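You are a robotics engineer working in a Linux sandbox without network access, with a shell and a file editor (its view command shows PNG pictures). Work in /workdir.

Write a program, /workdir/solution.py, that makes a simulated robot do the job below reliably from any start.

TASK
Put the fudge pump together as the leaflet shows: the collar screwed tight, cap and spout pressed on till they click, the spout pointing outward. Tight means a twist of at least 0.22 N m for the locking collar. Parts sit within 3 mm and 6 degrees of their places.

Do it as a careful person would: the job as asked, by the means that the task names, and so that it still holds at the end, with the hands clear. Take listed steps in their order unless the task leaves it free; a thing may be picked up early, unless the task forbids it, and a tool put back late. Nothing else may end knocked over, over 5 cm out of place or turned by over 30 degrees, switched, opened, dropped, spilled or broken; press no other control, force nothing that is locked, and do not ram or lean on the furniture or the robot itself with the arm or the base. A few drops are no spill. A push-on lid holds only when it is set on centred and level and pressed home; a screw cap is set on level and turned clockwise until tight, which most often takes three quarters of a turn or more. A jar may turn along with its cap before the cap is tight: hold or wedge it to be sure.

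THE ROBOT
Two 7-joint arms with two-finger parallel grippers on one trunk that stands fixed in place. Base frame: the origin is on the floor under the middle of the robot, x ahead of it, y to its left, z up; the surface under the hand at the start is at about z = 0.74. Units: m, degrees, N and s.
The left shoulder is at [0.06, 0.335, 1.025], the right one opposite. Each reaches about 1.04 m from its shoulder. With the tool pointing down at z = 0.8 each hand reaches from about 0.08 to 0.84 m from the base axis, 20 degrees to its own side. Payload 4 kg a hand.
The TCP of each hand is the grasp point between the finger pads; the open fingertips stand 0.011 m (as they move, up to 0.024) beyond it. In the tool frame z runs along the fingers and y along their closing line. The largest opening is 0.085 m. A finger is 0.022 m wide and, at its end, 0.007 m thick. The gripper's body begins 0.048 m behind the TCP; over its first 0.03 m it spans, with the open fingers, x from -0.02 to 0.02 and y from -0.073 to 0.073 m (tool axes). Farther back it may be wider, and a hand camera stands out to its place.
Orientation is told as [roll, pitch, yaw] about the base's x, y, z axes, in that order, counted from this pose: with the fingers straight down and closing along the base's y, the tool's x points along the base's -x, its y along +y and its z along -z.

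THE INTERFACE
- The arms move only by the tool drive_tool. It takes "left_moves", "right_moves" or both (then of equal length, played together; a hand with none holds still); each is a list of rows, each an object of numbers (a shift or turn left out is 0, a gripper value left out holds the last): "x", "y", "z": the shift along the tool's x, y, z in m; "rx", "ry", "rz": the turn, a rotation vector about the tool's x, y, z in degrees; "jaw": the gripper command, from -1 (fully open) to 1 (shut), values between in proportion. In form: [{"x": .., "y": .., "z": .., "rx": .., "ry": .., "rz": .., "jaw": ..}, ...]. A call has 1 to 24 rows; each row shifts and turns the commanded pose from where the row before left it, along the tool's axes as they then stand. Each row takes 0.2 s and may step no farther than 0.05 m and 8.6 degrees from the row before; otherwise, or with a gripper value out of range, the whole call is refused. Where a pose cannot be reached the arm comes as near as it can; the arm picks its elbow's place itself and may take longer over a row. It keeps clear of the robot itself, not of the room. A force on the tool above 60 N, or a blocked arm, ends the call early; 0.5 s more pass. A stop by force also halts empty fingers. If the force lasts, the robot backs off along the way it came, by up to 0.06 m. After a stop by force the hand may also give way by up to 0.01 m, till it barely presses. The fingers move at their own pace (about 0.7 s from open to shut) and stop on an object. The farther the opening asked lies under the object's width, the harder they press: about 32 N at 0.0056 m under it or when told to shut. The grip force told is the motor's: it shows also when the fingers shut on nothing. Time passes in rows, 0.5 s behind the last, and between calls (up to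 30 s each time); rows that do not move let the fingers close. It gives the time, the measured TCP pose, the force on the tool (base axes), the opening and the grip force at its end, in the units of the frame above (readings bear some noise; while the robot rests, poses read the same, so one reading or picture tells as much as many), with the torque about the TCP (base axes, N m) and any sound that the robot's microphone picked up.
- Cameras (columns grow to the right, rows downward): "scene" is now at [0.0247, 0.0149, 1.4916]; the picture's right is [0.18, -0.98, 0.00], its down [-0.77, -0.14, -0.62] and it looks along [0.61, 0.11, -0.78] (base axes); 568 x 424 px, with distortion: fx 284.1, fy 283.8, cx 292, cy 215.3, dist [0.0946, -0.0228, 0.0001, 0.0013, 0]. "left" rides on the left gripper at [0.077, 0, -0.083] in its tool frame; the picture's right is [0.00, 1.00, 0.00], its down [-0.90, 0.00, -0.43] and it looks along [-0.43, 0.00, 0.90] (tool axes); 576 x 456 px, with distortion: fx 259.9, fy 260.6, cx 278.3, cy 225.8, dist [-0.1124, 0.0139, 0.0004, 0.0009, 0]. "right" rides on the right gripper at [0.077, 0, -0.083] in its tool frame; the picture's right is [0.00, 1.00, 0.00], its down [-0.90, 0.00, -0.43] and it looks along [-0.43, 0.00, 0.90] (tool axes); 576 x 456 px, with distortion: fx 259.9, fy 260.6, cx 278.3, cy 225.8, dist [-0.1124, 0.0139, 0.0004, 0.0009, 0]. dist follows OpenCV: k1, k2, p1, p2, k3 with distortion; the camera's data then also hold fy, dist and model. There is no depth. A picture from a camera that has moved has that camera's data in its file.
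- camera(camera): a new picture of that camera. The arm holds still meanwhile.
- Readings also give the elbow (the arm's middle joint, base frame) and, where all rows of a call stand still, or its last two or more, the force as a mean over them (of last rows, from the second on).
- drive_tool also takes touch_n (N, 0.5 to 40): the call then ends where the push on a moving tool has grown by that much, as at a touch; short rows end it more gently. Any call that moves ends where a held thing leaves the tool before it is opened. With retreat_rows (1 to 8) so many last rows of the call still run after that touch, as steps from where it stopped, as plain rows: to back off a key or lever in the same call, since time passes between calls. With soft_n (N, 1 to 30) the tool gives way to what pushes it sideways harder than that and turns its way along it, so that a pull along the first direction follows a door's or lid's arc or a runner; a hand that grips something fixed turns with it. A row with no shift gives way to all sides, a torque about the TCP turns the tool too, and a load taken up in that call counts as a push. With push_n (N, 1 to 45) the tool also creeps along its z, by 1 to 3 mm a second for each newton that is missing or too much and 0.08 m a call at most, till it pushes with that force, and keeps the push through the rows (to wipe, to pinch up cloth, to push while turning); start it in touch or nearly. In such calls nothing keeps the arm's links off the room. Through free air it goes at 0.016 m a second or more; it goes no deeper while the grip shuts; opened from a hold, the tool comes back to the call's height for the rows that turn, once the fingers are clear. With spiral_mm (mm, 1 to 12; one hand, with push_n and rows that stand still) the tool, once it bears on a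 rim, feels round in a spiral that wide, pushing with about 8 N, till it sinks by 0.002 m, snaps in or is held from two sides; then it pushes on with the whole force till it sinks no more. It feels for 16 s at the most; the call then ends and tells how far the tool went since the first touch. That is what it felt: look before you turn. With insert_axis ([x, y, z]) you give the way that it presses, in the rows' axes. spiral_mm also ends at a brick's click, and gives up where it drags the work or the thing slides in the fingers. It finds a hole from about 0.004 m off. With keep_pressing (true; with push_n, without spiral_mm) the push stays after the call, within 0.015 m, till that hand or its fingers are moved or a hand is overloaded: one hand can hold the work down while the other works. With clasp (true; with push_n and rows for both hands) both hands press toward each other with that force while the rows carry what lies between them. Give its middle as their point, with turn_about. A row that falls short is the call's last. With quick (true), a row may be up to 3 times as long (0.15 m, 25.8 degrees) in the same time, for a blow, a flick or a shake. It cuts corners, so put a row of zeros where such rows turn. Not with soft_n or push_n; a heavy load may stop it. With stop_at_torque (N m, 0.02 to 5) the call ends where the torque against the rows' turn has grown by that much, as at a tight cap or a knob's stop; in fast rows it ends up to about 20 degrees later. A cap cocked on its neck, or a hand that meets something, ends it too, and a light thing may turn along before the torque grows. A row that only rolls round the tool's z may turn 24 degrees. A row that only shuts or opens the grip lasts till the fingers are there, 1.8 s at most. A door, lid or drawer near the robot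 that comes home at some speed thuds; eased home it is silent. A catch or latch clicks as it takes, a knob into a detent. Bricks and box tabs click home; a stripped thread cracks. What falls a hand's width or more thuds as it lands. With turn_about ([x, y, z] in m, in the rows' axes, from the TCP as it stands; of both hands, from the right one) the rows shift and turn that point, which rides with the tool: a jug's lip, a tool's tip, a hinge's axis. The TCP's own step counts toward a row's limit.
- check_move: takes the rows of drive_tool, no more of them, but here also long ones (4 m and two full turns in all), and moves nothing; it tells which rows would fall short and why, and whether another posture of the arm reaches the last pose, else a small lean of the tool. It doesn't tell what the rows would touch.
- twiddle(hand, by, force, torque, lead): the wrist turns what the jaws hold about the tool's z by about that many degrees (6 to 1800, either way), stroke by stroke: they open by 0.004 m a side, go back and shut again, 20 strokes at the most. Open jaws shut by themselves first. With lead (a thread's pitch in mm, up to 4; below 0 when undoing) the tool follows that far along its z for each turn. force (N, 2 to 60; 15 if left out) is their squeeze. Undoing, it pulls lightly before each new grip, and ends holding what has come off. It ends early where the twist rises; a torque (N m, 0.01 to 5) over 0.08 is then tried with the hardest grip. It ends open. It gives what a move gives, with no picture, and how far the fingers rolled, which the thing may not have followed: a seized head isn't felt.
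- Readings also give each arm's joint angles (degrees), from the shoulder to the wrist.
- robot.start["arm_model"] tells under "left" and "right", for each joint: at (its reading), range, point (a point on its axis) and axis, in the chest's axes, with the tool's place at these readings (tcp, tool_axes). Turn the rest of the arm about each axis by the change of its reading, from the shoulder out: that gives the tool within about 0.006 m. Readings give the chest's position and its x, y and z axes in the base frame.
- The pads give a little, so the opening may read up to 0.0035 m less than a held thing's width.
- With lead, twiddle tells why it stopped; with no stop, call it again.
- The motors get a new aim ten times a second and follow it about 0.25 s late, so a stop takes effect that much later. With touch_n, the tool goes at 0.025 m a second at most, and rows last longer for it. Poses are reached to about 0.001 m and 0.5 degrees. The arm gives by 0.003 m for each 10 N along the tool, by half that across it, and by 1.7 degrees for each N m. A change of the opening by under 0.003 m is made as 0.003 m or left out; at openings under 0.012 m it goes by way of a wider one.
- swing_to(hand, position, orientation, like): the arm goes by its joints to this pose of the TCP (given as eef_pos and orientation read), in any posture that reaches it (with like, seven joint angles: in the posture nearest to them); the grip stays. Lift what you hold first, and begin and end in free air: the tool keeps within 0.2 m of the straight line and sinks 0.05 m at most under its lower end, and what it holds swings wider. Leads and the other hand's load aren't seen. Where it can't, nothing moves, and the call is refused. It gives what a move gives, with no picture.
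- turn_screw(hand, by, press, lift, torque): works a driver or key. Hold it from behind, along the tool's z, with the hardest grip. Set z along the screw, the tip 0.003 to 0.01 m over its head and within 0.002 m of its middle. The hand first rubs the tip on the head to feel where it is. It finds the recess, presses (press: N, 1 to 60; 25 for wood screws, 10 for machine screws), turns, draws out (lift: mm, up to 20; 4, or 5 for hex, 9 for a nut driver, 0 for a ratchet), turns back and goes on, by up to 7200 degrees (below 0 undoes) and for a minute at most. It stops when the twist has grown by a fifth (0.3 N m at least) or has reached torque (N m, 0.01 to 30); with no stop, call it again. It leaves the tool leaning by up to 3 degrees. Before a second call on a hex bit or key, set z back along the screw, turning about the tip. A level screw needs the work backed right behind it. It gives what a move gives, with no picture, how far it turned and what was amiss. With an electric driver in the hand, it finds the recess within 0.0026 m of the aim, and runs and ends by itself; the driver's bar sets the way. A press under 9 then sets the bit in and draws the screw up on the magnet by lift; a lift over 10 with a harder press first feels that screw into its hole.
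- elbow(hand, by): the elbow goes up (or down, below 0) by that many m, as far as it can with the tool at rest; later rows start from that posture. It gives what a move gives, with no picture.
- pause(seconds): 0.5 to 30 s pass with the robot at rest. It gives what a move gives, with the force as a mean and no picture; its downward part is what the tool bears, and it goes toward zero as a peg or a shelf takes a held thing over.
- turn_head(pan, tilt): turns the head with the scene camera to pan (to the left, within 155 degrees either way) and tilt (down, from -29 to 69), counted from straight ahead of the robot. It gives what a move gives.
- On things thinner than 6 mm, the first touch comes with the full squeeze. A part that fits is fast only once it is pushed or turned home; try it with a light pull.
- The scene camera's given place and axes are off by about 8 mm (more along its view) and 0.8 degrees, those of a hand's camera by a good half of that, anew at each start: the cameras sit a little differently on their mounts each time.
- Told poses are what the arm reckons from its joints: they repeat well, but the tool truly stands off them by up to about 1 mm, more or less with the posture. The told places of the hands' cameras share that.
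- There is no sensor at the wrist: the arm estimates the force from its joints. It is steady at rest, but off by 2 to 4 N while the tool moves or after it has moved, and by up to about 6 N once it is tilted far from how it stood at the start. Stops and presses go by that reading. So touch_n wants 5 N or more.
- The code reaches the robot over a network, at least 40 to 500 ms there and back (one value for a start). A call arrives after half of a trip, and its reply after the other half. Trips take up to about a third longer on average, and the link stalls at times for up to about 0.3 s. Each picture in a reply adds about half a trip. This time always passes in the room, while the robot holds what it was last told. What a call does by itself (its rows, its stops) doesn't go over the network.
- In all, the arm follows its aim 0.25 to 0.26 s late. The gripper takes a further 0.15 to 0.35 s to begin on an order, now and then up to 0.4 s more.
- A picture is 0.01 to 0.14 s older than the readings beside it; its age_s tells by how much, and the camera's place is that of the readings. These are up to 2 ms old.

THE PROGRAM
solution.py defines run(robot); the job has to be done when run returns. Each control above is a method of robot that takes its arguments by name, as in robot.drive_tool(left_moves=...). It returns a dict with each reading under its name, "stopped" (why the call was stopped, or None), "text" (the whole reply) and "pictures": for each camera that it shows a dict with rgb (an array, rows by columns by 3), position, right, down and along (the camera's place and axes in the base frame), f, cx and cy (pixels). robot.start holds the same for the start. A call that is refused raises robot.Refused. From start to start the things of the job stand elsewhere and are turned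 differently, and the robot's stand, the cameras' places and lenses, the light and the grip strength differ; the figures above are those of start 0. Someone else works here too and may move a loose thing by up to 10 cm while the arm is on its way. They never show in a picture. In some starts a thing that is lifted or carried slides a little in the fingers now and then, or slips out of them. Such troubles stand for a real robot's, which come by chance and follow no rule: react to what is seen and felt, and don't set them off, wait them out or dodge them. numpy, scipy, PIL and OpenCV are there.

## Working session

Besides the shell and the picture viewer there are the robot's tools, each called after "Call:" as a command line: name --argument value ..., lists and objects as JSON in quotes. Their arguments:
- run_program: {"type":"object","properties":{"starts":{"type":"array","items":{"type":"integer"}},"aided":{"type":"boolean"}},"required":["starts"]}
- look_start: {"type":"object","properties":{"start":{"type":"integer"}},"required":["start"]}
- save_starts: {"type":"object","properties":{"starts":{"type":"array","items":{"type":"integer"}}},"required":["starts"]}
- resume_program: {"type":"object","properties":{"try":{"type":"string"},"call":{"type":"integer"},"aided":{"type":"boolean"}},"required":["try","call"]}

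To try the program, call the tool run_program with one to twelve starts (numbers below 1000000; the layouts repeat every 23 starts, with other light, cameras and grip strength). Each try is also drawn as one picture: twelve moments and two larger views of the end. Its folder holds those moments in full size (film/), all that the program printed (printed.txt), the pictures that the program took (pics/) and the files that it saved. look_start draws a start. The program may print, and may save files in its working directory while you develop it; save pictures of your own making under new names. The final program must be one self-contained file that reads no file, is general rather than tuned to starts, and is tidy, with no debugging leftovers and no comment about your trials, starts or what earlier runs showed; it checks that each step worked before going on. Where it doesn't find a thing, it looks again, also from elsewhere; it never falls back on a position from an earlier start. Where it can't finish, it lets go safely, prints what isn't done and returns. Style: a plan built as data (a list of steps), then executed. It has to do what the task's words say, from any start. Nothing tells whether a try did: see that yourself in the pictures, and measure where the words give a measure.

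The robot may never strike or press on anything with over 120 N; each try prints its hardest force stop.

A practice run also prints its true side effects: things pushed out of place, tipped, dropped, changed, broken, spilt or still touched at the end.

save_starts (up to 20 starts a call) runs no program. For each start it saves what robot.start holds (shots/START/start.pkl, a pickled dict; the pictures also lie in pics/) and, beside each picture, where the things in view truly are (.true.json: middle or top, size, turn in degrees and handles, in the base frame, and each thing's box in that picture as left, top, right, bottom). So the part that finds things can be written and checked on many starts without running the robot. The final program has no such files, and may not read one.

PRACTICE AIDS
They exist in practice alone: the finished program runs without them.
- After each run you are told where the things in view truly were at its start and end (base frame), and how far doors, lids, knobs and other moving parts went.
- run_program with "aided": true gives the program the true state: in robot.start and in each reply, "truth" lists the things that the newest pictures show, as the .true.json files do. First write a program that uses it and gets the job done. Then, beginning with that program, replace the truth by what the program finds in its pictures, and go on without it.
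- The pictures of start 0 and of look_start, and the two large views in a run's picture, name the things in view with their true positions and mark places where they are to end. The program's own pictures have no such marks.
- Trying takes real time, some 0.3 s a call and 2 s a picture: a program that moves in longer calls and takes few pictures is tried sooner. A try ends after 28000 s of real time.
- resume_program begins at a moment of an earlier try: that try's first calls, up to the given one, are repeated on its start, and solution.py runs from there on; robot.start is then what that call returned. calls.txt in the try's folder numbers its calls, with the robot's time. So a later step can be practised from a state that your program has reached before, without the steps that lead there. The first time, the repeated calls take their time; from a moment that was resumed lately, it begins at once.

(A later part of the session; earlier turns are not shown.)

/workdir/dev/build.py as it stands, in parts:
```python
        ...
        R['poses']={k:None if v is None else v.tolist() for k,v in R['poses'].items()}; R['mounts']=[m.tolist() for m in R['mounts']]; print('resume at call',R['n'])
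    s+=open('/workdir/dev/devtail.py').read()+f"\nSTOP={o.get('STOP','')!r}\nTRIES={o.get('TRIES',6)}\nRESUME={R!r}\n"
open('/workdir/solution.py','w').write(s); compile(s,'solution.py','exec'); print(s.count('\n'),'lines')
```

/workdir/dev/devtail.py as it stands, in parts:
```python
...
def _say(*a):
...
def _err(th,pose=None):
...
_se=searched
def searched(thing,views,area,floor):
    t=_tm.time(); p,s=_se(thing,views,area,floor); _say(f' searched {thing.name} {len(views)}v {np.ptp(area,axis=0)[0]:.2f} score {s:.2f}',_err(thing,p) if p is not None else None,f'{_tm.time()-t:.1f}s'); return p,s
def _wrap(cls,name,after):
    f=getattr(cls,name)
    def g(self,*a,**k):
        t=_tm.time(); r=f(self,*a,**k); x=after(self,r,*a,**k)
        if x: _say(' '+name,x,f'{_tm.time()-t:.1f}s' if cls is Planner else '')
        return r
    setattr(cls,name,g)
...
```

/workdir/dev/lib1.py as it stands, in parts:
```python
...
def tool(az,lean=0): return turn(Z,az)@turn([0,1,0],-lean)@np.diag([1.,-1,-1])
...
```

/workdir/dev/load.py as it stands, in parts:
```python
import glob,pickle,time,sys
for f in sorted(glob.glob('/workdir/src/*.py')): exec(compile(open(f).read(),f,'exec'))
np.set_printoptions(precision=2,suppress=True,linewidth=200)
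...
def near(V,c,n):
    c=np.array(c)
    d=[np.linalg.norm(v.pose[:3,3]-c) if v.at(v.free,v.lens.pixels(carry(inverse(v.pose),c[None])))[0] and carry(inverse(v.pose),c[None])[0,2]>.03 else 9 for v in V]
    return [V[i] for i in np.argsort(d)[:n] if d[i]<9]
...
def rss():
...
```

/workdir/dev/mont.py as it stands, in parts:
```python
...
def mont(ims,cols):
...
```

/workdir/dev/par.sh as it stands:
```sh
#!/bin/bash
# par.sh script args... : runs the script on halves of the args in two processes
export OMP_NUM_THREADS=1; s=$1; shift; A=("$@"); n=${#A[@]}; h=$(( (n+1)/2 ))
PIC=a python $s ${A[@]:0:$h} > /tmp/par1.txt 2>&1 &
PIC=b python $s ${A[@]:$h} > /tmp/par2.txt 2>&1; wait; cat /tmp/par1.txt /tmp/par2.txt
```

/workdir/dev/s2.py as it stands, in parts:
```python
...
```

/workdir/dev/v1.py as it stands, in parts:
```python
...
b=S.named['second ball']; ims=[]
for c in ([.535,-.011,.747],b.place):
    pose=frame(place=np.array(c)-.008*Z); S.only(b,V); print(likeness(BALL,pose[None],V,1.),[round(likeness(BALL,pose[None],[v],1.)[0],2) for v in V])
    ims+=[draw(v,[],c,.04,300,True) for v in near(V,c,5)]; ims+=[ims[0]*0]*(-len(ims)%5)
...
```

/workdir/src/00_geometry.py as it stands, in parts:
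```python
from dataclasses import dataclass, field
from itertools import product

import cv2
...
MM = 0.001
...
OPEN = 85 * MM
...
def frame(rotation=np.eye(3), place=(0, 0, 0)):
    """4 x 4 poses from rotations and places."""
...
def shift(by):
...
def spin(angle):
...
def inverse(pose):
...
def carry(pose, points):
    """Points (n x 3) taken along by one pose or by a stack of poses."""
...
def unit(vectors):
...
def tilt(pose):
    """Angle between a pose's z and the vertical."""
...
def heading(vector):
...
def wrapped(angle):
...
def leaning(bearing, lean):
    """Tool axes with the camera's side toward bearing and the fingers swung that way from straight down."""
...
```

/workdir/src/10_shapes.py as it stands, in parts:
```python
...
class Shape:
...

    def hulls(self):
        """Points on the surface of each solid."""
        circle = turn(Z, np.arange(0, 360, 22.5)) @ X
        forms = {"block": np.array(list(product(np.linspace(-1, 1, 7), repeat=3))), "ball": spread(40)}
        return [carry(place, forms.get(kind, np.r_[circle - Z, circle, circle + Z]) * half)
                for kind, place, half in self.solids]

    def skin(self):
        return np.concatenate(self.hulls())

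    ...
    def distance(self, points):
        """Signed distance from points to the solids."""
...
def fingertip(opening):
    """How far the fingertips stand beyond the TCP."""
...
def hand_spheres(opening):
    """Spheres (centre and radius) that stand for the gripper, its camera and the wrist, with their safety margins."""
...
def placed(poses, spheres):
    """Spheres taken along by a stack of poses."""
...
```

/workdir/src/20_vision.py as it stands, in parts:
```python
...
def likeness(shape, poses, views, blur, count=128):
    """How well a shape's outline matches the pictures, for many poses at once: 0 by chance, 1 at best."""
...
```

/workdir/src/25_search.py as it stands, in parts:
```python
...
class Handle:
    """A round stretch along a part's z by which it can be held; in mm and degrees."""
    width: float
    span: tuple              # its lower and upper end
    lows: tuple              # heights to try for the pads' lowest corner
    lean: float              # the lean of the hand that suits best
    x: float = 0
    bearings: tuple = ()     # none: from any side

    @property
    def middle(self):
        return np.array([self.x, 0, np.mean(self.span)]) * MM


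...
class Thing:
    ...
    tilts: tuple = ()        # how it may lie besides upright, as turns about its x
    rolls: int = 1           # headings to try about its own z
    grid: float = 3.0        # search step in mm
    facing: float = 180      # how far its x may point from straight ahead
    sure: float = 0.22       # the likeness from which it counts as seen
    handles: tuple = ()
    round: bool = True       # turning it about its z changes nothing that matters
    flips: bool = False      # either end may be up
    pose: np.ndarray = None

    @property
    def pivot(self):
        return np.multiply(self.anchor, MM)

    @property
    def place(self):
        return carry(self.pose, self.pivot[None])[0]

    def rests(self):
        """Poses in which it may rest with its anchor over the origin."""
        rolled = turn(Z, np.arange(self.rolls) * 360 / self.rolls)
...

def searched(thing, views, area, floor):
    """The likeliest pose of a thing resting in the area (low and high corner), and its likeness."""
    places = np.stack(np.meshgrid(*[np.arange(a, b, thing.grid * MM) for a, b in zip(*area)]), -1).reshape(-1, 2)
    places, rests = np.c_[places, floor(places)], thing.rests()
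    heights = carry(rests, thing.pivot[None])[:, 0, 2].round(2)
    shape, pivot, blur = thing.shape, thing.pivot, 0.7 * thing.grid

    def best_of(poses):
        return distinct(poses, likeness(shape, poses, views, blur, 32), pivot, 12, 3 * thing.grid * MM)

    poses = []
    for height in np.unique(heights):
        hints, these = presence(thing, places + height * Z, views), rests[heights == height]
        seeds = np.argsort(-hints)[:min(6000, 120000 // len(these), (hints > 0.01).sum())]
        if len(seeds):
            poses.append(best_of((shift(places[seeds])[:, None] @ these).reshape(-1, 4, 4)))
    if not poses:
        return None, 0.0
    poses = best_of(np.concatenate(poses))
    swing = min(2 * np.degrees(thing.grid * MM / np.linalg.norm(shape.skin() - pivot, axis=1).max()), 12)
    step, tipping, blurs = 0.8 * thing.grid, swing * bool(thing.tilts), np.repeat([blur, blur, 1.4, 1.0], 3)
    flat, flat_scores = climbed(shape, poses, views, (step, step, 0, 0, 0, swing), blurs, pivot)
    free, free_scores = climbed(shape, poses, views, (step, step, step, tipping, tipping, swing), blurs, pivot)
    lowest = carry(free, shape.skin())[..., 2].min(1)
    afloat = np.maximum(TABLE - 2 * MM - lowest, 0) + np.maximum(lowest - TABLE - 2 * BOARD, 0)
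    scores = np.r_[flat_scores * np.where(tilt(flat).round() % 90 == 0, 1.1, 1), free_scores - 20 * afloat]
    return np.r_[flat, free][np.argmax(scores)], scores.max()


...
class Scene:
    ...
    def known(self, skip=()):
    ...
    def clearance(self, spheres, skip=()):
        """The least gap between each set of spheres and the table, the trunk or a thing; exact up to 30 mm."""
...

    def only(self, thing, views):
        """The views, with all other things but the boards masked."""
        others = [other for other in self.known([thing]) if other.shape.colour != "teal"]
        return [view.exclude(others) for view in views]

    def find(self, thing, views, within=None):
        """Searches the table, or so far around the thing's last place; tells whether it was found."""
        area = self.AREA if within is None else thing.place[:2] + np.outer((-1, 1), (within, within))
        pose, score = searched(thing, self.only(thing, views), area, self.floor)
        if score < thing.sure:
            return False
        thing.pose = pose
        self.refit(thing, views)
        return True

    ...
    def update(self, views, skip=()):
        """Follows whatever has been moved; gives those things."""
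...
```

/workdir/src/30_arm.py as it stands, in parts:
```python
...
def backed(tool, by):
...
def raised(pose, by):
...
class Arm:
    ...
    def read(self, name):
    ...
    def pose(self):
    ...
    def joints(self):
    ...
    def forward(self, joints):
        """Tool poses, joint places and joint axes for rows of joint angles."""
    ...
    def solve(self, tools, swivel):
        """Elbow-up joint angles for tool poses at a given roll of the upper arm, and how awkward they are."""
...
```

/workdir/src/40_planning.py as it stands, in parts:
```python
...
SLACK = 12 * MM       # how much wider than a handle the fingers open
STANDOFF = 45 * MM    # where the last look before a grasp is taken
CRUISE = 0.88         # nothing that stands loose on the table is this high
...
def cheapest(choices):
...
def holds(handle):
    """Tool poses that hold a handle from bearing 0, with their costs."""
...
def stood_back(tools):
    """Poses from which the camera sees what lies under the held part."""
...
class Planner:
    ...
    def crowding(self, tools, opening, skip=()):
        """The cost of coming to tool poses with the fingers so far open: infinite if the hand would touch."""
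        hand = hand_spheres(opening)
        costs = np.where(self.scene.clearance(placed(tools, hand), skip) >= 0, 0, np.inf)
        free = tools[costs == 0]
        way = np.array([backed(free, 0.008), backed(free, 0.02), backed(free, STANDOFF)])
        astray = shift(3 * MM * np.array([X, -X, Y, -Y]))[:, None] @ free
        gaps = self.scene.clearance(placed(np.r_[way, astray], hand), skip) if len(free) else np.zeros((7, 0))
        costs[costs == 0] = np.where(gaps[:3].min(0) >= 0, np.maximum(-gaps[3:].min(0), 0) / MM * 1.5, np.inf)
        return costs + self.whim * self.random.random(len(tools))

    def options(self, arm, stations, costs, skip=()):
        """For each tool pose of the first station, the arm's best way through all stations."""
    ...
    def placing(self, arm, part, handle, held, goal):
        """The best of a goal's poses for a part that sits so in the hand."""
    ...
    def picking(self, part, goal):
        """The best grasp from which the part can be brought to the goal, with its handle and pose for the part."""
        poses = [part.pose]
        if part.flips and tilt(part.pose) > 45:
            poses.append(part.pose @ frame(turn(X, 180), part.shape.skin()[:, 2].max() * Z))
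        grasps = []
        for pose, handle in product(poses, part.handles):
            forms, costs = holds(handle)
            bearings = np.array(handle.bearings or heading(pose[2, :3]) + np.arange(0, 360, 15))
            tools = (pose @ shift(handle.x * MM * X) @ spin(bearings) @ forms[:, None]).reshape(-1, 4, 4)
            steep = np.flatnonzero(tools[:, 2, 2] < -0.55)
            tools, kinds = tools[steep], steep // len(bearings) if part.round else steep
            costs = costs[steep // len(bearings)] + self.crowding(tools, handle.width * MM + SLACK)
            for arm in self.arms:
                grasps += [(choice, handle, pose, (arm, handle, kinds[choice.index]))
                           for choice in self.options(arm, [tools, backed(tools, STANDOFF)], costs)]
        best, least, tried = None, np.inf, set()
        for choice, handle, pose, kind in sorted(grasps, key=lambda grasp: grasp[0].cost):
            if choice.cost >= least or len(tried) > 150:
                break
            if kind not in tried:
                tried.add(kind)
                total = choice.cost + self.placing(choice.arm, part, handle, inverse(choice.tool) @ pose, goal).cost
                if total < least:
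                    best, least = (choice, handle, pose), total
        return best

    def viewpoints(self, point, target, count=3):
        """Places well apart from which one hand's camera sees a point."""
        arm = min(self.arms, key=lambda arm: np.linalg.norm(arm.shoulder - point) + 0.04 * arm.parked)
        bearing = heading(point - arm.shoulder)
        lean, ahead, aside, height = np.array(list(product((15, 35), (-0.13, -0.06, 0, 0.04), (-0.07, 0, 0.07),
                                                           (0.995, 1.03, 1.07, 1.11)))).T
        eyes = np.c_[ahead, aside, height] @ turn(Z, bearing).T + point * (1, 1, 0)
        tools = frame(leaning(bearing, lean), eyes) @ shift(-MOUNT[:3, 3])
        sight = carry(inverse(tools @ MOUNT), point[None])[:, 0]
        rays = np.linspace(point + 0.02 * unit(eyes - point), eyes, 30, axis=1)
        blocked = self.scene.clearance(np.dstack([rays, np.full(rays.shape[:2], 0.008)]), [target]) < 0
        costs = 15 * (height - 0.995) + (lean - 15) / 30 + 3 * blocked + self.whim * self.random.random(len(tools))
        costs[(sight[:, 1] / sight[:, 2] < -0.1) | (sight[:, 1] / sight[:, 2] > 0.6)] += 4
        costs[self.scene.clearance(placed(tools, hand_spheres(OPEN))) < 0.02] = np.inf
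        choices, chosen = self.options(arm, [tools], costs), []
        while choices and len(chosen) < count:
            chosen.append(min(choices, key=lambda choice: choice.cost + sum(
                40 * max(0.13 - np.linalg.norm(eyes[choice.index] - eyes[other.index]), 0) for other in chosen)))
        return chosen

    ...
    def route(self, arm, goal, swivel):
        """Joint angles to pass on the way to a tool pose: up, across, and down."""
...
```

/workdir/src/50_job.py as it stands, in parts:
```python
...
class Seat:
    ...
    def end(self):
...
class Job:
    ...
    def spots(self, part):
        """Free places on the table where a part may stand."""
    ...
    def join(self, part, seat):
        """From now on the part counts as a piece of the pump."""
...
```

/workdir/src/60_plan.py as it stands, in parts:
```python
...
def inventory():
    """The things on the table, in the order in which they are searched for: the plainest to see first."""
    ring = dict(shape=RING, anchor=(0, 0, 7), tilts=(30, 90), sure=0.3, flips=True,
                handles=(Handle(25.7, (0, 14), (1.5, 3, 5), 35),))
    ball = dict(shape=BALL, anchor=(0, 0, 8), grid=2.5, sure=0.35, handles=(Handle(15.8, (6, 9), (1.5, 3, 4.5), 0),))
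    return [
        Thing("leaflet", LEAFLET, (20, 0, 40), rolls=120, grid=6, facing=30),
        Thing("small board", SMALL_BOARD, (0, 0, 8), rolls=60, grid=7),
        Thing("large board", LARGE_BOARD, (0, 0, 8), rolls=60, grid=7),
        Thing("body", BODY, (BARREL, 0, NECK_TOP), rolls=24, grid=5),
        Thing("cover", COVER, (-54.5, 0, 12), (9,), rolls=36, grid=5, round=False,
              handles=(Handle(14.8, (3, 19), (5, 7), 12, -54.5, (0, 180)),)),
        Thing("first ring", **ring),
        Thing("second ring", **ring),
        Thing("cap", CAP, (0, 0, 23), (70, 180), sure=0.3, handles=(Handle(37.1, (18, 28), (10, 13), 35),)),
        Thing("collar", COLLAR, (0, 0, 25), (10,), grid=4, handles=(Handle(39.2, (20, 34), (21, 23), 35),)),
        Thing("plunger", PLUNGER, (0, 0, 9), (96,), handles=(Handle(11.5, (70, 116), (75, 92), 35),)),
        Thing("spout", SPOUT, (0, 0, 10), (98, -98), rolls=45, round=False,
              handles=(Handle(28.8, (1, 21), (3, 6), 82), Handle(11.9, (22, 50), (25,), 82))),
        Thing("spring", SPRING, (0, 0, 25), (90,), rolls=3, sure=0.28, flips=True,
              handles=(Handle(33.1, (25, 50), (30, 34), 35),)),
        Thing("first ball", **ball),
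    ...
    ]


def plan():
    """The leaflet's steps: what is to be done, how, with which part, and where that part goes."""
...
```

```bash
cd /workdir && sed -i 's/S.only(b,V); print/b.pose=pose; S.only(b,V); print/; s/^b=S.named\[.second ball.\]; ims=\[\]/b=S.named["second ball"]; ims=[]; c2=b.place/; s/,b.place):/,c2):/' dev/v1.py && python dev/v1.py >/dev/null; ls -la /tmp/a.png
```

```text
Traceback (most recent call last):
  File "/workdir/dev/v1.py", line 10, in <module>
    cv2.imwrite('/tmp/a.png',np.vstack([np.hstack(ims[:5]),np.hstack(ims[5:])]))
                                                           ~~~~~~~~~^^^^^^^^^
ValueError: need at least one array to concatenate
ls: cannot access '/tmp/a.png': No such file or directory
```

```bash
cd /workdir && sed -i 's/if v.at(v.free,v.lens.pixels(carry(inverse(v.pose),c\[None\])))\[0\]/if v.at(~v.hand,v.lens.pixels(carry(inverse(v.pose),c[None])))[0]/' dev/load.py && python dev/v1.py >/dev/null; ls -la /tmp/a.png
```

```text
-rw-r--r-- 1 agent agent 656933 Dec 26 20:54 /tmp/a.png
```

View /tmp/a.png

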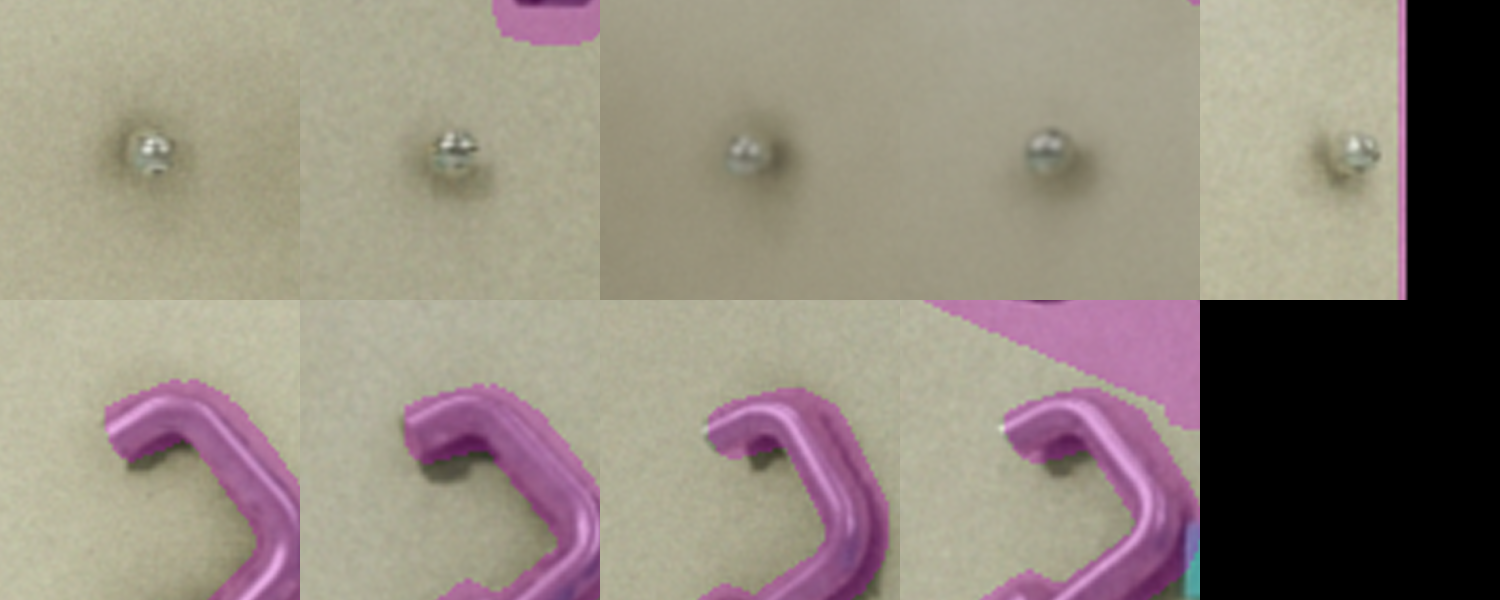

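```bash
cd /workdir && python - <<'EOF'
p='src/25_search.py'; s=open(p).read()
s=s.replace('''def searched(thing, views, area, floor):
    """The likeliest pose of a thing resting in the area (low and high corner), and its likeness."""
''','''def searched(thing, views, area, floor):
    """Likely poses of a thing resting in the area (low and high corner), and their likeness."""
''')
s=s.replace("        return None, 0.0\n","        return np.zeros((0, 4, 4)), np.zeros(0)\n")
s=s.replace('''    scores = np.r_[flat_scores * np.where(tilt(flat).round() % 90 == 0, 1.1, 1), free_scores - 20 * afloat]
    return np.r_[flat, free][np.argmax(scores)], scores.max()
''','''    square = np.where(tilt(flat).round() % 90 == 0, 1.1, 1)
    return np.r_[flat, free], np.r_[flat_scores * square, free_scores - 20 * afloat]
''')
s=s.replace('''        pose, score = searched(thing, self.only(thing, views), area, self.floor)
        if score < thing.sure:
            return False
        thing.pose = pose
''','''        poses, scores = searched(thing, self.only(thing, views), area, self.floor)
        scores = scores - [self.doubt(thing, pose) for pose in poses]
        if scores.max(initial=0) < thing.sure:
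            return False
        thing.pose = poses[scores.argmax()]
''')
s=s.replace('''    def find(self, thing, views, within=None):''','''    def doubt(self, thing, pose):
        """What speaks against a pose: it cuts into another thing, or a search there has come to nothing."""
        skin = carry(pose, thing.shape.skin())
        overlap = max([-other.shape.distance(carry(inverse(other.pose), skin)).min() for other in self.known([thing])
                       if other.shape.colour != "teal"] + [0])
        place = carry(pose, thing.pivot[None])[0]
        return 60 * max(overlap - MM, 0) + 0.15 * sum(np.linalg.norm(place - vain) < 0.015 for vain in thing.vain)

    def find(self, thing, views, within=None):''')
s=s.replace("    pose: np.ndarray = None\n\n    @property\n    def pivot","    pose: np.ndarray = None\n    vain: tuple = ()         # places where it seemed to be, but was not to be had\n\n    @property\n    def pivot")
open(p,'w').write(s)
p='dev/devtail.py'; s=open(p).read()
a=s.index('def searched('); b=s.index('def _wrap')
s=s[:a]+'''def searched(thing,views,area,floor):
    t=_tm.time(); p,s=_se(thing,views,area,floor); _say(f' searched {thing.name} {len(views)}v {np.ptp(area,axis=0)[0]:.2f} score {s.max(initial=0):.2f}',_err(thing,p[s.argmax()]) if len(p) else None,f'{_tm.time()-t:.1f}s'); return p,s
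'''+s[b:]
open(p,'w').write(s)
EOF
python dev/s2.py 019_start19
cat > dev/p1.py <<'EOF'
exec(open('/workdir/dev/load.py').read())
class R:
    class Refused(Exception): pass
def setarm(arm,joints,w=None):
    T=arm.forward(joints[None])[0][0]; h=arm.side
    arm.reply=dict(arm.reply); arm.reply.update({h+'_joint angles':joints,h+'_eef_pos':T[:3,3],h+'_orientation':Rotation.from_matrix(T[:3,:3]@arm.DOWN).as_euler('xyz',degrees=True)})
    if w is not None: arm.reply[h+'_gripper_width']=w
def go(job,arm,goal,swivel,tag):
    try: way=job.planner.route(arm,goal,swivel)
    except Setback as e: print('    ROUTE FAIL',tag,e); way=[arm.solve(goal[None],swivel)[0][0]]
    d=np.abs(np.diff(np.r_[[arm.joints],way],axis=0)).max(1).sum(); setarm(arm,way[-1]); return d
def jump(arm,goal,swivel,w=None): setarm(arm,arm.solve(goal[None],swivel)[0][0],w)
def desc(c,handle,pose):
    h=inverse(c.tool)@pose
    return f'{c.arm.side[0]} c{c.cost:.1f} sw{c.swivel} w{handle.width} lean {np.degrees(np.arctan2(h[0,2],-h[2,2])):.0f} brg {heading(c.tool[:3,0]+c.tool[:3,2]):.0f} tilt {180-tilt(c.tool):.0f}'
def mk(n):
    r=R(); r.start=pickle.load(open(f'/workdir/shots/{n}/start.pkl','rb')); job=Job(r,inventory()); P=pickle.load(open(f'/workdir/dev/poses/{n}.pkl','rb'))
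    for t in job.scene.things: t.pose=P['poses'][t.name]
    return job
if __name__=='__main__':
  for n in sys.argv[1:]:
    job=mk(n); pl=job.planner; print('LAYOUT',n,job.pump.pose[:2,3]); t0=time.time(); deg=0
    for what,action,name,seat in plan()[1:]:
        part=job.scene.named[name]
        if isinstance(seat,tuple): seat=seat['other' in what]
        if action is Job.tighten:
            handle=part.handles[0]; opening, yaws = handle.width * MM + 6 * MM, np.arange(0.0, 360, 15); stroke=120
            grip = backed(frame(leaning(0, 0), (handle.span[0] + 1) * MM * Z), fingertip(opening))
            stations = [seat.pose(job.pump, seat.end, yaws - turned) @ grip for turned in (0, stroke / 2, stroke)]
            costs = pl.crowding(stations[0], opening, [part])
            c = cheapest([option for arm in job.arms for option in pl.options(arm, [raised(stations[0], 0.025), *stations], costs)])
            if c.cost>2: print('  tighten',c.cost,np.isfinite(costs).sum())
            job.join(part,seat); continue
        if action is Job.click_spout: continue
        for rounds in range(3):
            vs=pl.viewpoints(part.place,part)
            if len(vs)<3: print('    VIEWS',name,len(vs))
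            for v in vs: deg+=go(job,v.arm,v.tool,v.swivel,'view '+name)
            goal=seat.goal(job.pump); f=pl.picking(part,goal); direct=bool(f)
            if not f: goal=job.spots(part); f=pl.picking(part,goal)
            if not f: print('  ',name,'CANNOT',part.place,tilt(part.pose)); break
            c,handle,part.pose=f; arm=c.arm
            deg+=go(job,arm,backed(c.tool,STANDOFF+.01),c.swivel,'pre '+name); jump(arm,raised(c.tool,.03),c.swivel,handle.width*MM)
            arm.load,arm.handle,arm.held=part,handle,inverse(c.tool)@part.pose
            p=pl.placing(arm,part,handle,arm.held,goal)
            if not direct or c.cost+p.cost>3 or name in('cover','spout'): print('  ',name,'' if direct else 'VIA',desc(*f),f'tilt {tilt(part.pose):.0f} | place c{p.cost-(0 if direct else goal.costs[p.index]):.1f} sw{p.swivel} brg {heading(p.tool[:3,0]+p.tool[:3,2]):.0f}',seat.yaws[p.index] if direct and not part.round else '')
            deg+=go(job,arm,stood_back(raised(goal.poses[p.index],goal.rise)@inverse(arm.held)),p.swivel,'carry '+name)
            part.pose=goal.poses[p.index]; arm.load=None; jump(arm,backed(part.pose@inverse(arm.held),STANDOFF),p.swivel,handle.width*MM+SLACK)
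            if direct: break
        if action is not Job.put: job.join(part,seat)
    print(f'  {time.time()-t0:.0f}s deg {deg:.0f}',rss(),flush=True)
EOF
time dev/par.sh dev/p1.py 0 1 2 3 4 6 8 15
```

```text
019_start19 [241, 241] spout [  0.7   0.3  -1.3 104.3 101.   -2.2]; second ball [  3.5   0.3   0.7   0.    0.  167.4]
LAYOUT 0 [0.65 0.09]
   cover  l c1.2 sw0 w14.8 lean -0 brg 13 tilt 9 tilt 9 | place c0.0 sw0 brg -89 0
   spout  r c1.5 sw0 w28.8 lean 90 brg 42 tilt 16 tilt 96 | place c0.8 sw0 brg 92 -75
  22s deg 3190 [104, 688]
LAYOUT 1 [0.65 0.09]
   cover  l c0.5 sw0 w14.8 lean 12 brg -19 tilt 13 tilt 1 | place c0.2 sw0 brg 90 0
   spout  r c0.3 sw0 w28.8 lean 82 brg -102 tilt 20 tilt 102 | place c0.8 sw0 brg 104 -75
  21s deg 3967 [99, 697]
LAYOUT 2 [0.65 0.04]
   cover  l c0.5 sw0 w14.8 lean 12 brg -112 tilt 16 tilt 7 | place c0.0 sw0 brg -90 0
   spout  r c0.2 sw0 w28.8 lean 82 brg 17 tilt 9 tilt 91 | place c0.9 sw0 brg 93 -90
  19s deg 3615 [114, 697]
LAYOUT 3 [ 0.65 -0.01]
   cover CANNOT [0.77 0.25 0.76] 8.304166711736007
   spout  r c2.3 sw0 w11.9 lean 90 brg 121 tilt 12 tilt 102 | place c1.0 sw0 brg 90 -90
  22s deg 3715 [103, 697]
LAYOUT 4 [0.65 0.04]
   second ball  r c3.8 sw0 w15.8 lean -0 brg 18 tilt 0 tilt 0 | place c0.0 sw0 brg -65 
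   cover  l c0.5 sw0 w14.8 lean 12 brg 119 tilt 9 tilt 7 | place c0.0 sw0 brg -90 0
   spout  r c1.0 sw0 w28.8 lean 82 brg 117 tilt 17 tilt 99 | place c0.8 sw0 brg 96 -75
  14s deg 3944 [102, 549]
LAYOUT 6 [0.7  0.04]
   cover  l c0.5 sw0 w14.8 lean 12 brg 99 tilt 13 tilt 7 | place c0.0 sw0 brg -90 0
   spout  r c1.0 sw0 w28.8 lean 82 brg -143 tilt 18 tilt 100 | place c0.9 sw0 brg 90 -90
  22s deg 4006 [107, 549]
LAYOUT 8 [ 0.65 -0.01]
   plunger  r c6.9 sw0 w11.5 lean 90 brg 157 tilt 6 tilt 96 | place c0.0 sw0 brg 90 
   cover  l c0.5 sw0 w14.8 lean 12 brg 73 tilt 12 tilt 0 | place c0.0 sw0 brg -90 0
    ROUTE FAIL pre second ring there is no free way
   spout  r c0.7 sw35 w28.8 lean 82 brg -164 tilt 8 tilt 90 | place c0.9 sw0 brg 90 -90
  15s deg 4221 [109, 549]
LAYOUT 15 [0.7  0.04]
   cover  l c0.5 sw0 w14.8 lean 12 brg 59 tilt 9 tilt 8 | place c0.0 sw0 brg -90 0
   spout  r c1.5 sw0 w28.8 lean 90 brg 79 tilt 18 tilt 100 | place c0.8 sw0 brg 92 -75
  24s deg 3544 [102, 653]
real	1m23.820s
user	2m27.333s
sys	0m8.949s
```

```bash
cd /workdir && python - <<'EOF'
import re,glob
for p in glob.glob('src/*.py')+['dev/load.py']:
    s=open(p).read(); s=s.replace('.skin()','.skin').replace('.hulls()','.hulls'); open(p,'w').write(s)
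p='src/00_geometry.py'; s=open(p).read()
s=s.replace("from dataclasses import dataclass, field\n","from dataclasses import dataclass\nfrom functools import cached_property\n"); open(p,'w').write(s)
p='src/10_shapes.py'; s=open(p).read()
s=s.replace("    def hulls(self):","    @cached_property\n    def hulls(self):").replace("    def skin(self):","    @cached_property\n    def skin(self):"); open(p,'w').write(s)
p='src/25_search.py'; s=open(p).read()
s=s.replace('''    def only(self, thing, views):''','''    def room(self, tools, spheres, skip=()):
        """The clearance of spheres that ride with the tool, at each of its poses."""
        chunks = np.array_split(tools.reshape(-1, 4, 4), tools.size // 6400 + 1)
        return np.concatenate([self.clearance(placed(chunk, spheres), skip) for chunk in chunks]).reshape(tools.shape[:-2])

    def only(self, thing, views):''')
open(p,'w').write(s)
p='src/40_planning.py'; s=open(p).read()
s=s.replace("self.scene.clearance(placed(tools, hand), skip) >= 0","self.scene.room(tools, hand, skip) >= 0")
s=s.replace("self.scene.clearance(placed(np.r_[way, astray], hand), skip) if len(free) else np.zeros((7, 0))","self.scene.room(np.r_[way, astray], hand, skip)")
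s=s.replace("self.scene.clearance(placed(tools, hand_spheres(OPEN))) < 0.02","self.scene.room(tools, hand_spheres(OPEN)) < 0.02")
open(p,'w').write(s)
EOF
cat > dev/p2.py <<'EOF'
__name__='x'; exec(open('/workdir/dev/p1.py').read())
job=mk(3); c=job.scene.named['cover']; h=c.handles[0]; print(c.pose, job.scene.named['leaflet'].pose[:3,3],heading(c.pose[:3,0]))
forms,costs=holds(h); print(len(forms))
for b in (0,20,-20,40,-40,180):
    tools=c.pose@shift(h.x*MM*X)@spin(b)@forms; ok=tools[:,2,2]<-.55; tools=tools[ok]
    cr=job.planner.crowding(tools,h.width*MM+SLACK)
    print(b,len(tools),np.isfinite(cr).sum(),[(len(job.planner.options(a,[tools,backed(tools,STANDOFF)],cr)),len(job.planner.options(a,[tools,backed(tools,STANDOFF)],costs[ok]))) for a in job.arms])
EOF
python dev/p2.py
```

```text
[[-0.08 -0.99  0.14  0.76]
 [ 1.   -0.08  0.02  0.3 ]
 [-0.01  0.14  0.99  0.75]
 [ 0.    0.    0.    1.  ]] [ 0.83 -0.06  0.74] 94.66289753060471
78
0 48 48 [(0, 0), (0, 0)]
20 48 46 [(18, 18), (0, 0)]
-20 48 48 [(0, 0), (0, 0)]
40 54 37 [(19, 24), (0, 0)]
-40 54 54 [(24, 24), (12, 12)]
180 48 48 [(0, 0), (0, 0)]
```

```bash
cd /workdir && python - <<'EOF'
p='src/40_planning.py'; s=open(p).read()
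s=s.replace('''            costs = costs[steep // len(bearings)] + self.crowding(tools, handle.width * MM + SLACK)
''','''            costs = np.add.outer(costs, 0.4 * bool(handle.bearings) * np.arange(len(bearings))).ravel()[steep]
            costs += self.crowding(tools, handle.width * MM + SLACK)
''')
open(p,'w').write(s)
p='src/60_plan.py'; s=open(p).read()
s=s.replace("-54.5, (0, 180))","-54.5, (0, 20, -20, 40, -40, 180, 160, -160, 140, -140))")
open(p,'w').write(s)
p='src/25_search.py'; s=open(p).read()
s=s.replace("# none: from any side","# the sides from which to take it, the best first; none: from any side")
open(p,'w').write(s)
EOF
time dev/par.sh dev/p1.py 3 5 7 8 9 10 11 12 13 14 16 17 18 19 20 21 22 | cut -c1-150
```

```text
LAYOUT 3 [ 0.65 -0.01]
   cover  l c7.0 sw0 w14.8 lean -15 brg -134 tilt 11 tilt 8 | place c1.4 sw0 brg 50 0
   spout  r c2.3 sw0 w11.9 lean 90 brg 121 tilt 12 tilt 102 | place c1.0 sw0 brg 90 -90
  22s deg 4242 [92, 122]
LAYOUT 5 [0.65 0.09]
   cover  l c2.5 sw0 w14.8 lean 12 brg -20 tilt 16 tilt 11 | place c0.2 sw0 brg 90 0
    ROUTE FAIL pre cap there is no free way
   spout  r c1.0 sw0 w28.8 lean 82 brg 95 tilt 21 tilt 103 | place c0.9 sw0 brg 106 -75
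  21s deg 4076 [92, 122]
LAYOUT 7 [0.7  0.09]
   cover  l c3.7 sw0 w14.8 lean 35 brg -51 tilt 31 tilt 9 | place c0.0 sw0 brg -50 0
   spout  r c2.2 sw35 w28.8 lean 90 brg 156 tilt 31 tilt 100 | place c0.8 sw0 brg 85 -75
  20s deg 4173 [95, 127]
LAYOUT 8 [ 0.65 -0.01]
   plunger  r c6.9 sw0 w11.5 lean 90 brg 157 tilt 6 tilt 96 | place c0.0 sw0 brg 90 
   cover  l c0.5 sw0 w14.8 lean 12 brg 73 tilt 12 tilt 0 | place c0.0 sw0 brg -90 0
    ROUTE FAIL pre second ring there is no free way
   spout  r c0.7 sw35 w28.8 lean 82 brg -164 tilt 8 tilt 90 | place c0.9 sw0 brg 90 -90
  14s deg 4221 [94, 127]
LAYOUT 9 [0.65 0.14]
   cover  l c0.5 sw0 w14.8 lean 12 brg -1 tilt 12 tilt 0 | place c0.0 sw0 brg -90 0
    ROUTE FAIL pre second ring there is no free way
    ROUTE FAIL carry second ring there is no free way
   spout CANNOT [ 0.61 -0.19  0.76] 99.89530552209011
  20s deg 4009 [95, 127]
LAYOUT 10 [0.65 0.09]
   plunger CANNOT [0.57 0.15 0.76] 95.32549228795133
   cover  l c1.1 sw35 w14.8 lean 12 brg -43 tilt 18 tilt 7 | place c0.0 sw0 brg -90 0
    ROUTE FAIL pre first ring there is no free way
   spout  r c3.3 sw0 w28.8 lean 75 brg -78 tilt 38 tilt 113 | place c0.8 sw0 brg 105 -75
  17s deg 3227 [98, 127]
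LAYOUT 11 [ 0.65 -0.06]
   cover  l c0.5 sw0 w14.8 lean 12 brg -2 tilt 6 tilt 8 | place c0.0 sw0 brg -90 0
   spout  r c0.2 sw0 w28.8 lean 82 brg 60 tilt 16 tilt 98 | place c0.9 sw0 brg 88 -90
  17s deg 3660 [98, 127]
LAYOUT 12 [ 0.65 -0.01]
   plunger CANNOT [0.72 0.18 0.76] 95.91903354934466
   cover  l c0.5 sw0 w14.8 lean 12 brg -78 tilt 13 tilt 9 | place c0.0 sw0 brg -90 0
   spout  r c0.2 sw0 w28.8 lean 82 brg -113 tilt 20 tilt 102 | place c0.8 sw0 brg 98 -75
  16s deg 3590 [97, 127]
LAYOUT 13 [0.65 0.04]
   cover  l c2.9 sw0 w14.8 lean 12 brg 44 tilt 6 tilt 8 | place c0.0 sw0 brg 70 0
   spout  r c1.3 sw0 w28.8 lean 82 brg -174 tilt 16 tilt 87 | place c0.8 sw0 brg 100 -75
  18s deg 3973 [99, 127]
LAYOUT 14 [0.65 0.09]
   cover  l c0.5 sw0 w14.8 lean 12 brg -57 tilt 12 tilt 0 | place c0.0 sw0 brg -90 0
    ROUTE FAIL pre second ring there is no free way
   spout  r c1.5 sw0 w28.8 lean 90 brg -22 tilt 18 tilt 101 | place c1.1 sw0 brg 90 -105
  19s deg 4014 [96, 122]
LAYOUT 16 [0.65 0.04]
   cover  l c0.5 sw0 w14.8 lean 12 brg -14 tilt 13 tilt 8 | place c0.0 sw0 brg -90 0
   spout  r c0.6 sw-35 w28.8 lean 82 brg 179 tilt 19 tilt 101 | place c0.9 sw0 brg 88 -90
  18s deg 4012 [94, 128]
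LAYOUT 17 [0.65 0.09]
   cover  l c0.5 sw0 w14.8 lean 12 brg -4 tilt 14 tilt 9 | place c0.0 sw0 brg -90 0
   spout  r c0.5 sw0 w28.8 lean 82 brg 36 tilt 19 tilt 101 | place c0.8 sw0 brg 102 -75
  20s deg 3563 [93, 128]
LAYOUT 18 [ 0.65 -0.06]
   cover  l c0.8 sw-35 w14.8 lean 12 brg -133 tilt 17 tilt 9 | place c0.0 sw0 brg -90 0
   spout  r c0.2 sw0 w28.8 lean 82 brg 119 tilt 22 tilt 104 | place c0.9 sw0 brg 91 -90
  20s deg 3683 [94, 128]
LAYOUT 19 [0.65 0.04]
   cover  l c1.2 sw0 w14.8 lean 0 brg -1 tilt 9 tilt 9 | place c0.0 sw0 brg -90 0
   collar CANNOT [0.75 0.04 0.76] 5.296149999199454e-05
    ROUTE FAIL pre cap there is no free way
   spout  r c0.2 sw0 w28.8 lean 82 brg 130 tilt 22 tilt 104 | place c0.9 sw0 brg 89 -90
  16s deg 3932 [99, 128]
LAYOUT 20 [ 0.65 -0.06]
   cover  l c1.0 sw35 w14.8 lean 12 brg -17 tilt 19 tilt 11 | place c0.0 sw0 brg -90 0
    ROUTE FAIL pre second ring there is no free way
   spout  r c0.2 sw0 w28.8 lean 82 brg 54 tilt 18 tilt 92 | place c0.9 sw0 brg 90 -90
  22s deg 3916 [90, 128]
LAYOUT 21 [0.65 0.19]
   cover  l c3.3 sw0 w14.8 lean 12 brg 16 tilt 7 tilt 9 | place c0.0 sw0 brg 70 0
   spout CANNOT [ 0.71 -0.06  0.76] 109.94430046160736
  21s deg 3896 [100, 128]
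LAYOUT 22 [ 0.65 -0.01]
    ROUTE FAIL pre spring there is no free way
   cover  l c0.5 sw0 w14.8 lean 12 brg -103 tilt 21 tilt 10 | place c0.0 sw0 brg -90 0
   spout CANNOT [ 0.81 -0.02  0.75] 99.37794359963185
  19s deg 3460 [95, 128]
real	2m43.092s
user	5m8.605s
sys	0m8.184s
```

```bash
cd /workdir && cat > dev/top.py <<'EOF'
__name__='x'; exec(open('/workdir/dev/p1.py').read())
def top(job,c,half=.16,size=500,extra=()):
    im=np.full((size,size,3),255,np.uint8); s=size/2/half
    def px(P): return np.int32(np.c_[size/2-(P[:,1]-c[1])*s,size/2-(P[:,0]-c[0])*s])
    H=sorted([(carry(t.pose,h)[:,2].max(),k,carry(t.pose,h),t) for k,t in enumerate(job.scene.known()) for h in t.shape.hulls],key=lambda a:a[0])
    for z,k,P,t in H:
        g=int(np.clip(235-(z-.74)*1500,40,255)); col=(g,g,g//2) if t.shape.colour=='teal' else (g//3,g,g) if t.shape.colour=='yellow' else (g,g,g)
        hull=cv2.convexHull(px(P)); cv2.fillConvexPoly(im,hull,col); cv2.polylines(im,[hull],True,(0,0,0),1)
    for P in extra:
        for q in px(P): cv2.circle(im,tuple(map(int,q)),1,(0,0,255),-1)
    cv2.rectangle(im,(0,0),(size-1,size-1),(0,0,0)); return im
if len(sys.argv)>1:
    ims=[]
    for a in sys.argv[1:]:
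        n,name=a.split(':'); job=mk(n); im=top(job,job.scene.named[name].place); cv2.putText(im,a+' %s'%job.scene.named[name].place.round(2),(5,20),0,.6,(0,0,255),2); ims.append(im)
    ims+=[ims[0]*0]*(-len(ims)%3); cv2.imwrite('/tmp/a.png',np.vstack([np.hstack(ims[i:i+3]) for i in range(0,len(ims),3)]))
EOF
python dev/top.py 9:spout 21:spout 22:spout 10:plunger 12:plunger 19:collar
```

```text
(no output)
```

View /tmp/a.png

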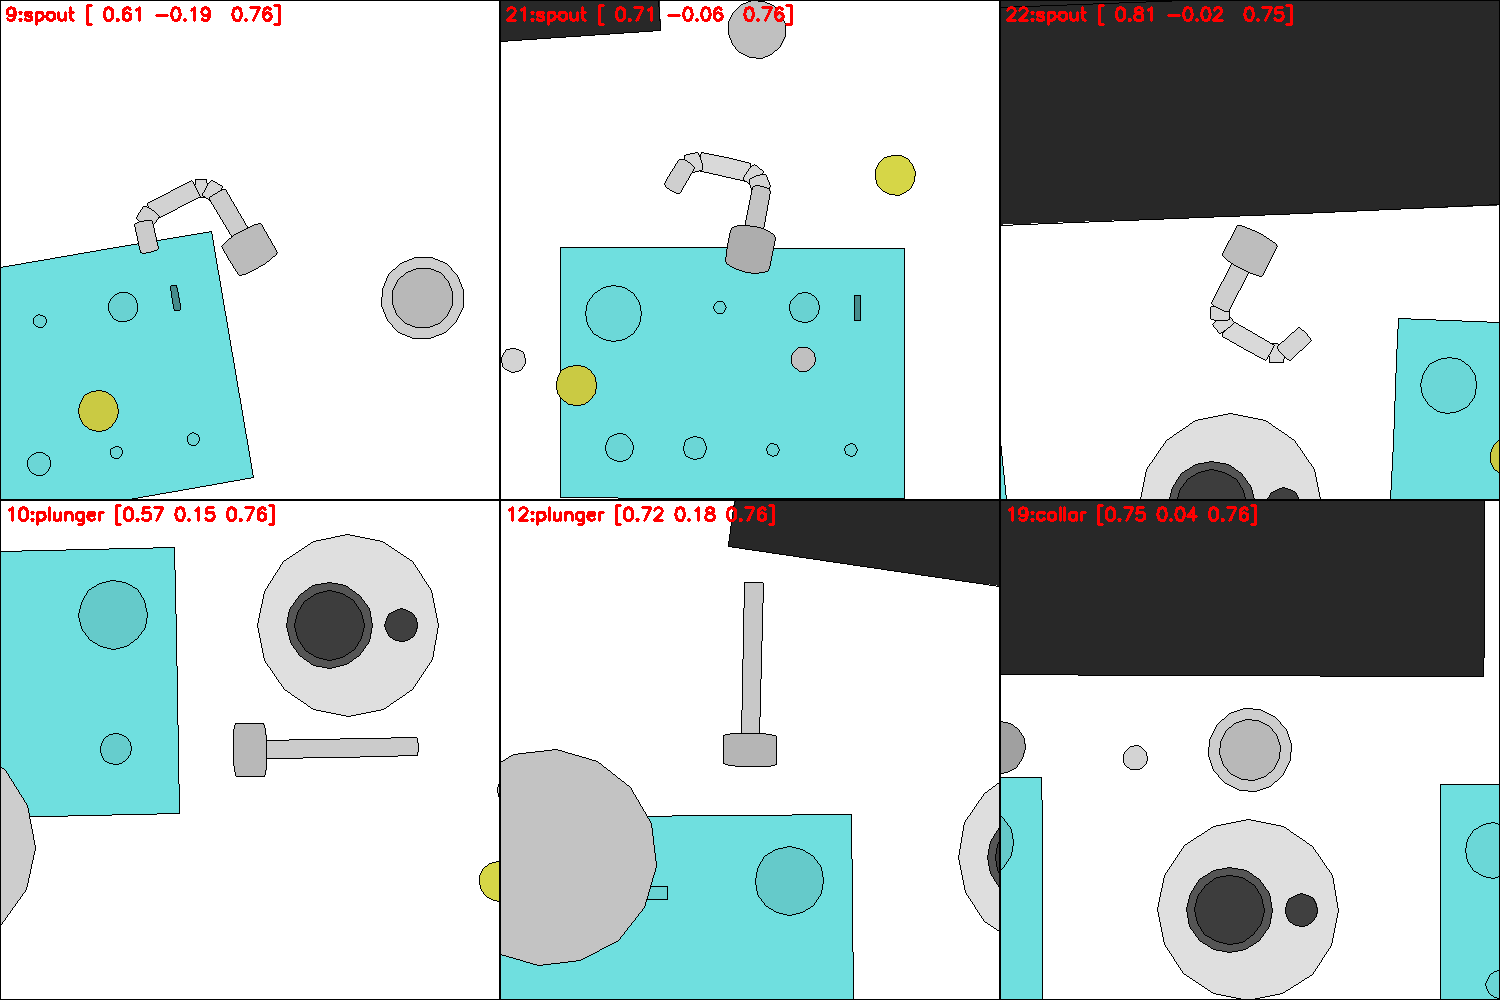

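```bash
cd /workdir && cat > dev/p3.py <<'EOF'
src=open('/workdir/dev/p1.py').read().replace("print('    ROUTE FAIL',tag,e);","print('    ROUTE FAIL',tag,e); dbg(job.planner,arm,goal,swivel);")
def dbg(self,arm,goal,swivel):
        joints, cost = arm.solve(goal[None], swivel)
        ends, tools = np.array([arm.joints, joints[0]]), np.array([arm.pose, goal])
        end_gaps, lowest = self.gaps(arm, ends); print(ends.round(),tools[:,:3,3],end_gaps*1000,lowest)
        for level, pull in sorted(product(CRUISE + np.arange(0, 0.17, 0.03), (0, 0.06, 0.12, 0.2)), key=sum)[:24:3]:
            moves = np.outer(np.maximum(level - lowest, 0), Z) + pull * unit((arm.shoulder - tools[:, :3, 3]) * (1, 1, 0))
            vias = np.array([arm.solve(via[None], end[2])[0][0] for via, end in zip(shift(moves) @ tools, ends)])
            vias = np.clip(ends + wrapped(vias - ends), arm.low, arm.high)
            across = np.linspace(*vias, int(np.abs(vias[1] - vias[0]).max() / 4) + 3)
            gaps, heights = self.gaps(arm, np.r_[np.linspace(ends, vias, 10).reshape(-1, 7), across])
            print('%.2f %.2f'%(level,pull),(gaps[:20].reshape(-1,2).min(0)*1000).round(),(gaps[20:].min()*1000).round(),heights[20:].min().round(3))
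exec(src)
EOF
dev/par.sh dev/p3.py 5 8 22 14 | grep -v "^   [a-z]" | cut -c1-150
```

```text
LAYOUT 5 [0.65 0.09]
    ROUTE FAIL pre cap there is no free way
[[  2.  52.   0.  55. -35.  82. 107.]
 [ 64.  63.   0.  53.  38.  48. -76.]] [[ 0.66  0.13  0.94]
 [ 0.52 -0.29  0.82]] [15.12  9.76] [0.92 0.79]
0.88 0.00 [15.  1.] -3.0 0.841
0.94 0.00 [15. -2.] -2.0 0.886
0.88 0.12 [  9. -27.] -27.0 0.841
0.91 0.12 [  9. -27.] -27.0 0.858
0.94 0.12 [ 10. -26.] -26.0 0.885
0.97 0.12 [ 12. -26.] -25.0 0.915
1.00 0.12 [ 15. -25.] -25.0 0.945
0.97 0.20 [ 14. -37.] -37.0 0.915
  23s deg 4076 [93, 118]
LAYOUT 8 [ 0.65 -0.01]
    ROUTE FAIL pre second ring there is no free way
[[  13.   40.    0.   78.  -41.   51.   85.]
 [  63.   56.    0.   73.   38.   65. -123.]] [[ 0.64  0.03  0.94]
 [ 0.47 -0.08  0.81]] [15.12  5.17] [0.92 0.79]
0.88 0.00 [15. -5.] -5.0 0.839
0.94 0.00 [15. -8.] -8.0 0.885
0.88 0.12 [ 15. -30.] -30.0 0.84
0.91 0.12 [ 15. -31.] -31.0 0.858
0.94 0.12 [ 15. -31.] -31.0 0.886
0.97 0.12 [ 15. -31.] -31.0 0.915
1.00 0.12 [ 15. -30.] -30.0 0.945
0.97 0.20 [ 15. -52.] -52.0 0.916
  16s deg 4221 [95, 118]
LAYOUT 22 [ 0.65 -0.01]
    ROUTE FAIL pre spring there is no free way
[[  24.   26.    0.   82.   -0.   57.    1.]
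 [  63.   47.    0.   87.   39.   62. -128.]] [[ 0.57  0.1   1.01]
 [ 0.44 -0.03  0.84]] [127.11  -6.43] [1.   0.82]
0.88 0.00 [127. -10.] -10.0 0.88
0.94 0.00 [127. -10.] -10.0 0.932
0.88 0.12 [112. -36.] -36.0 0.88
0.91 0.12 [112. -37.] -37.0 0.907
0.94 0.12 [112. -38.] -38.0 0.931
0.97 0.12 [112. -39.] -39.0 0.952
1.00 0.12 [112. -39.] -39.0 0.972
0.97 0.20 [110. -67.] -67.0 0.952
  20s deg 3460 [95, 126]
LAYOUT 14 [0.65 0.09]
    ROUTE FAIL pre second ring there is no free way
[[   5.   34.    0.   92.  -45.   42.   88.]
 [  64.   62.    0.   59.   35.   74. -121.]] [[ 0.63  0.13  0.93]
 [ 0.47 -0.13  0.81]] [21.34  6.8 ] [0.91 0.79]
0.88 0.00 [21. -3.] -6.0 0.837
0.94 0.00 [21. -7.] -7.0 0.888
0.88 0.12 [ 21. -33.] -33.0 0.839
0.91 0.12 [ 21. -32.] -32.0 0.857
0.94 0.12 [ 21. -31.] -31.0 0.888
0.97 0.12 [ 21. -33.] -33.0 0.918
1.00 0.12 [ 21. -34.] -34.0 0.949
0.97 0.20 [ 21. -52.] -52.0 0.92
  23s deg 4014 [98, 126]
```

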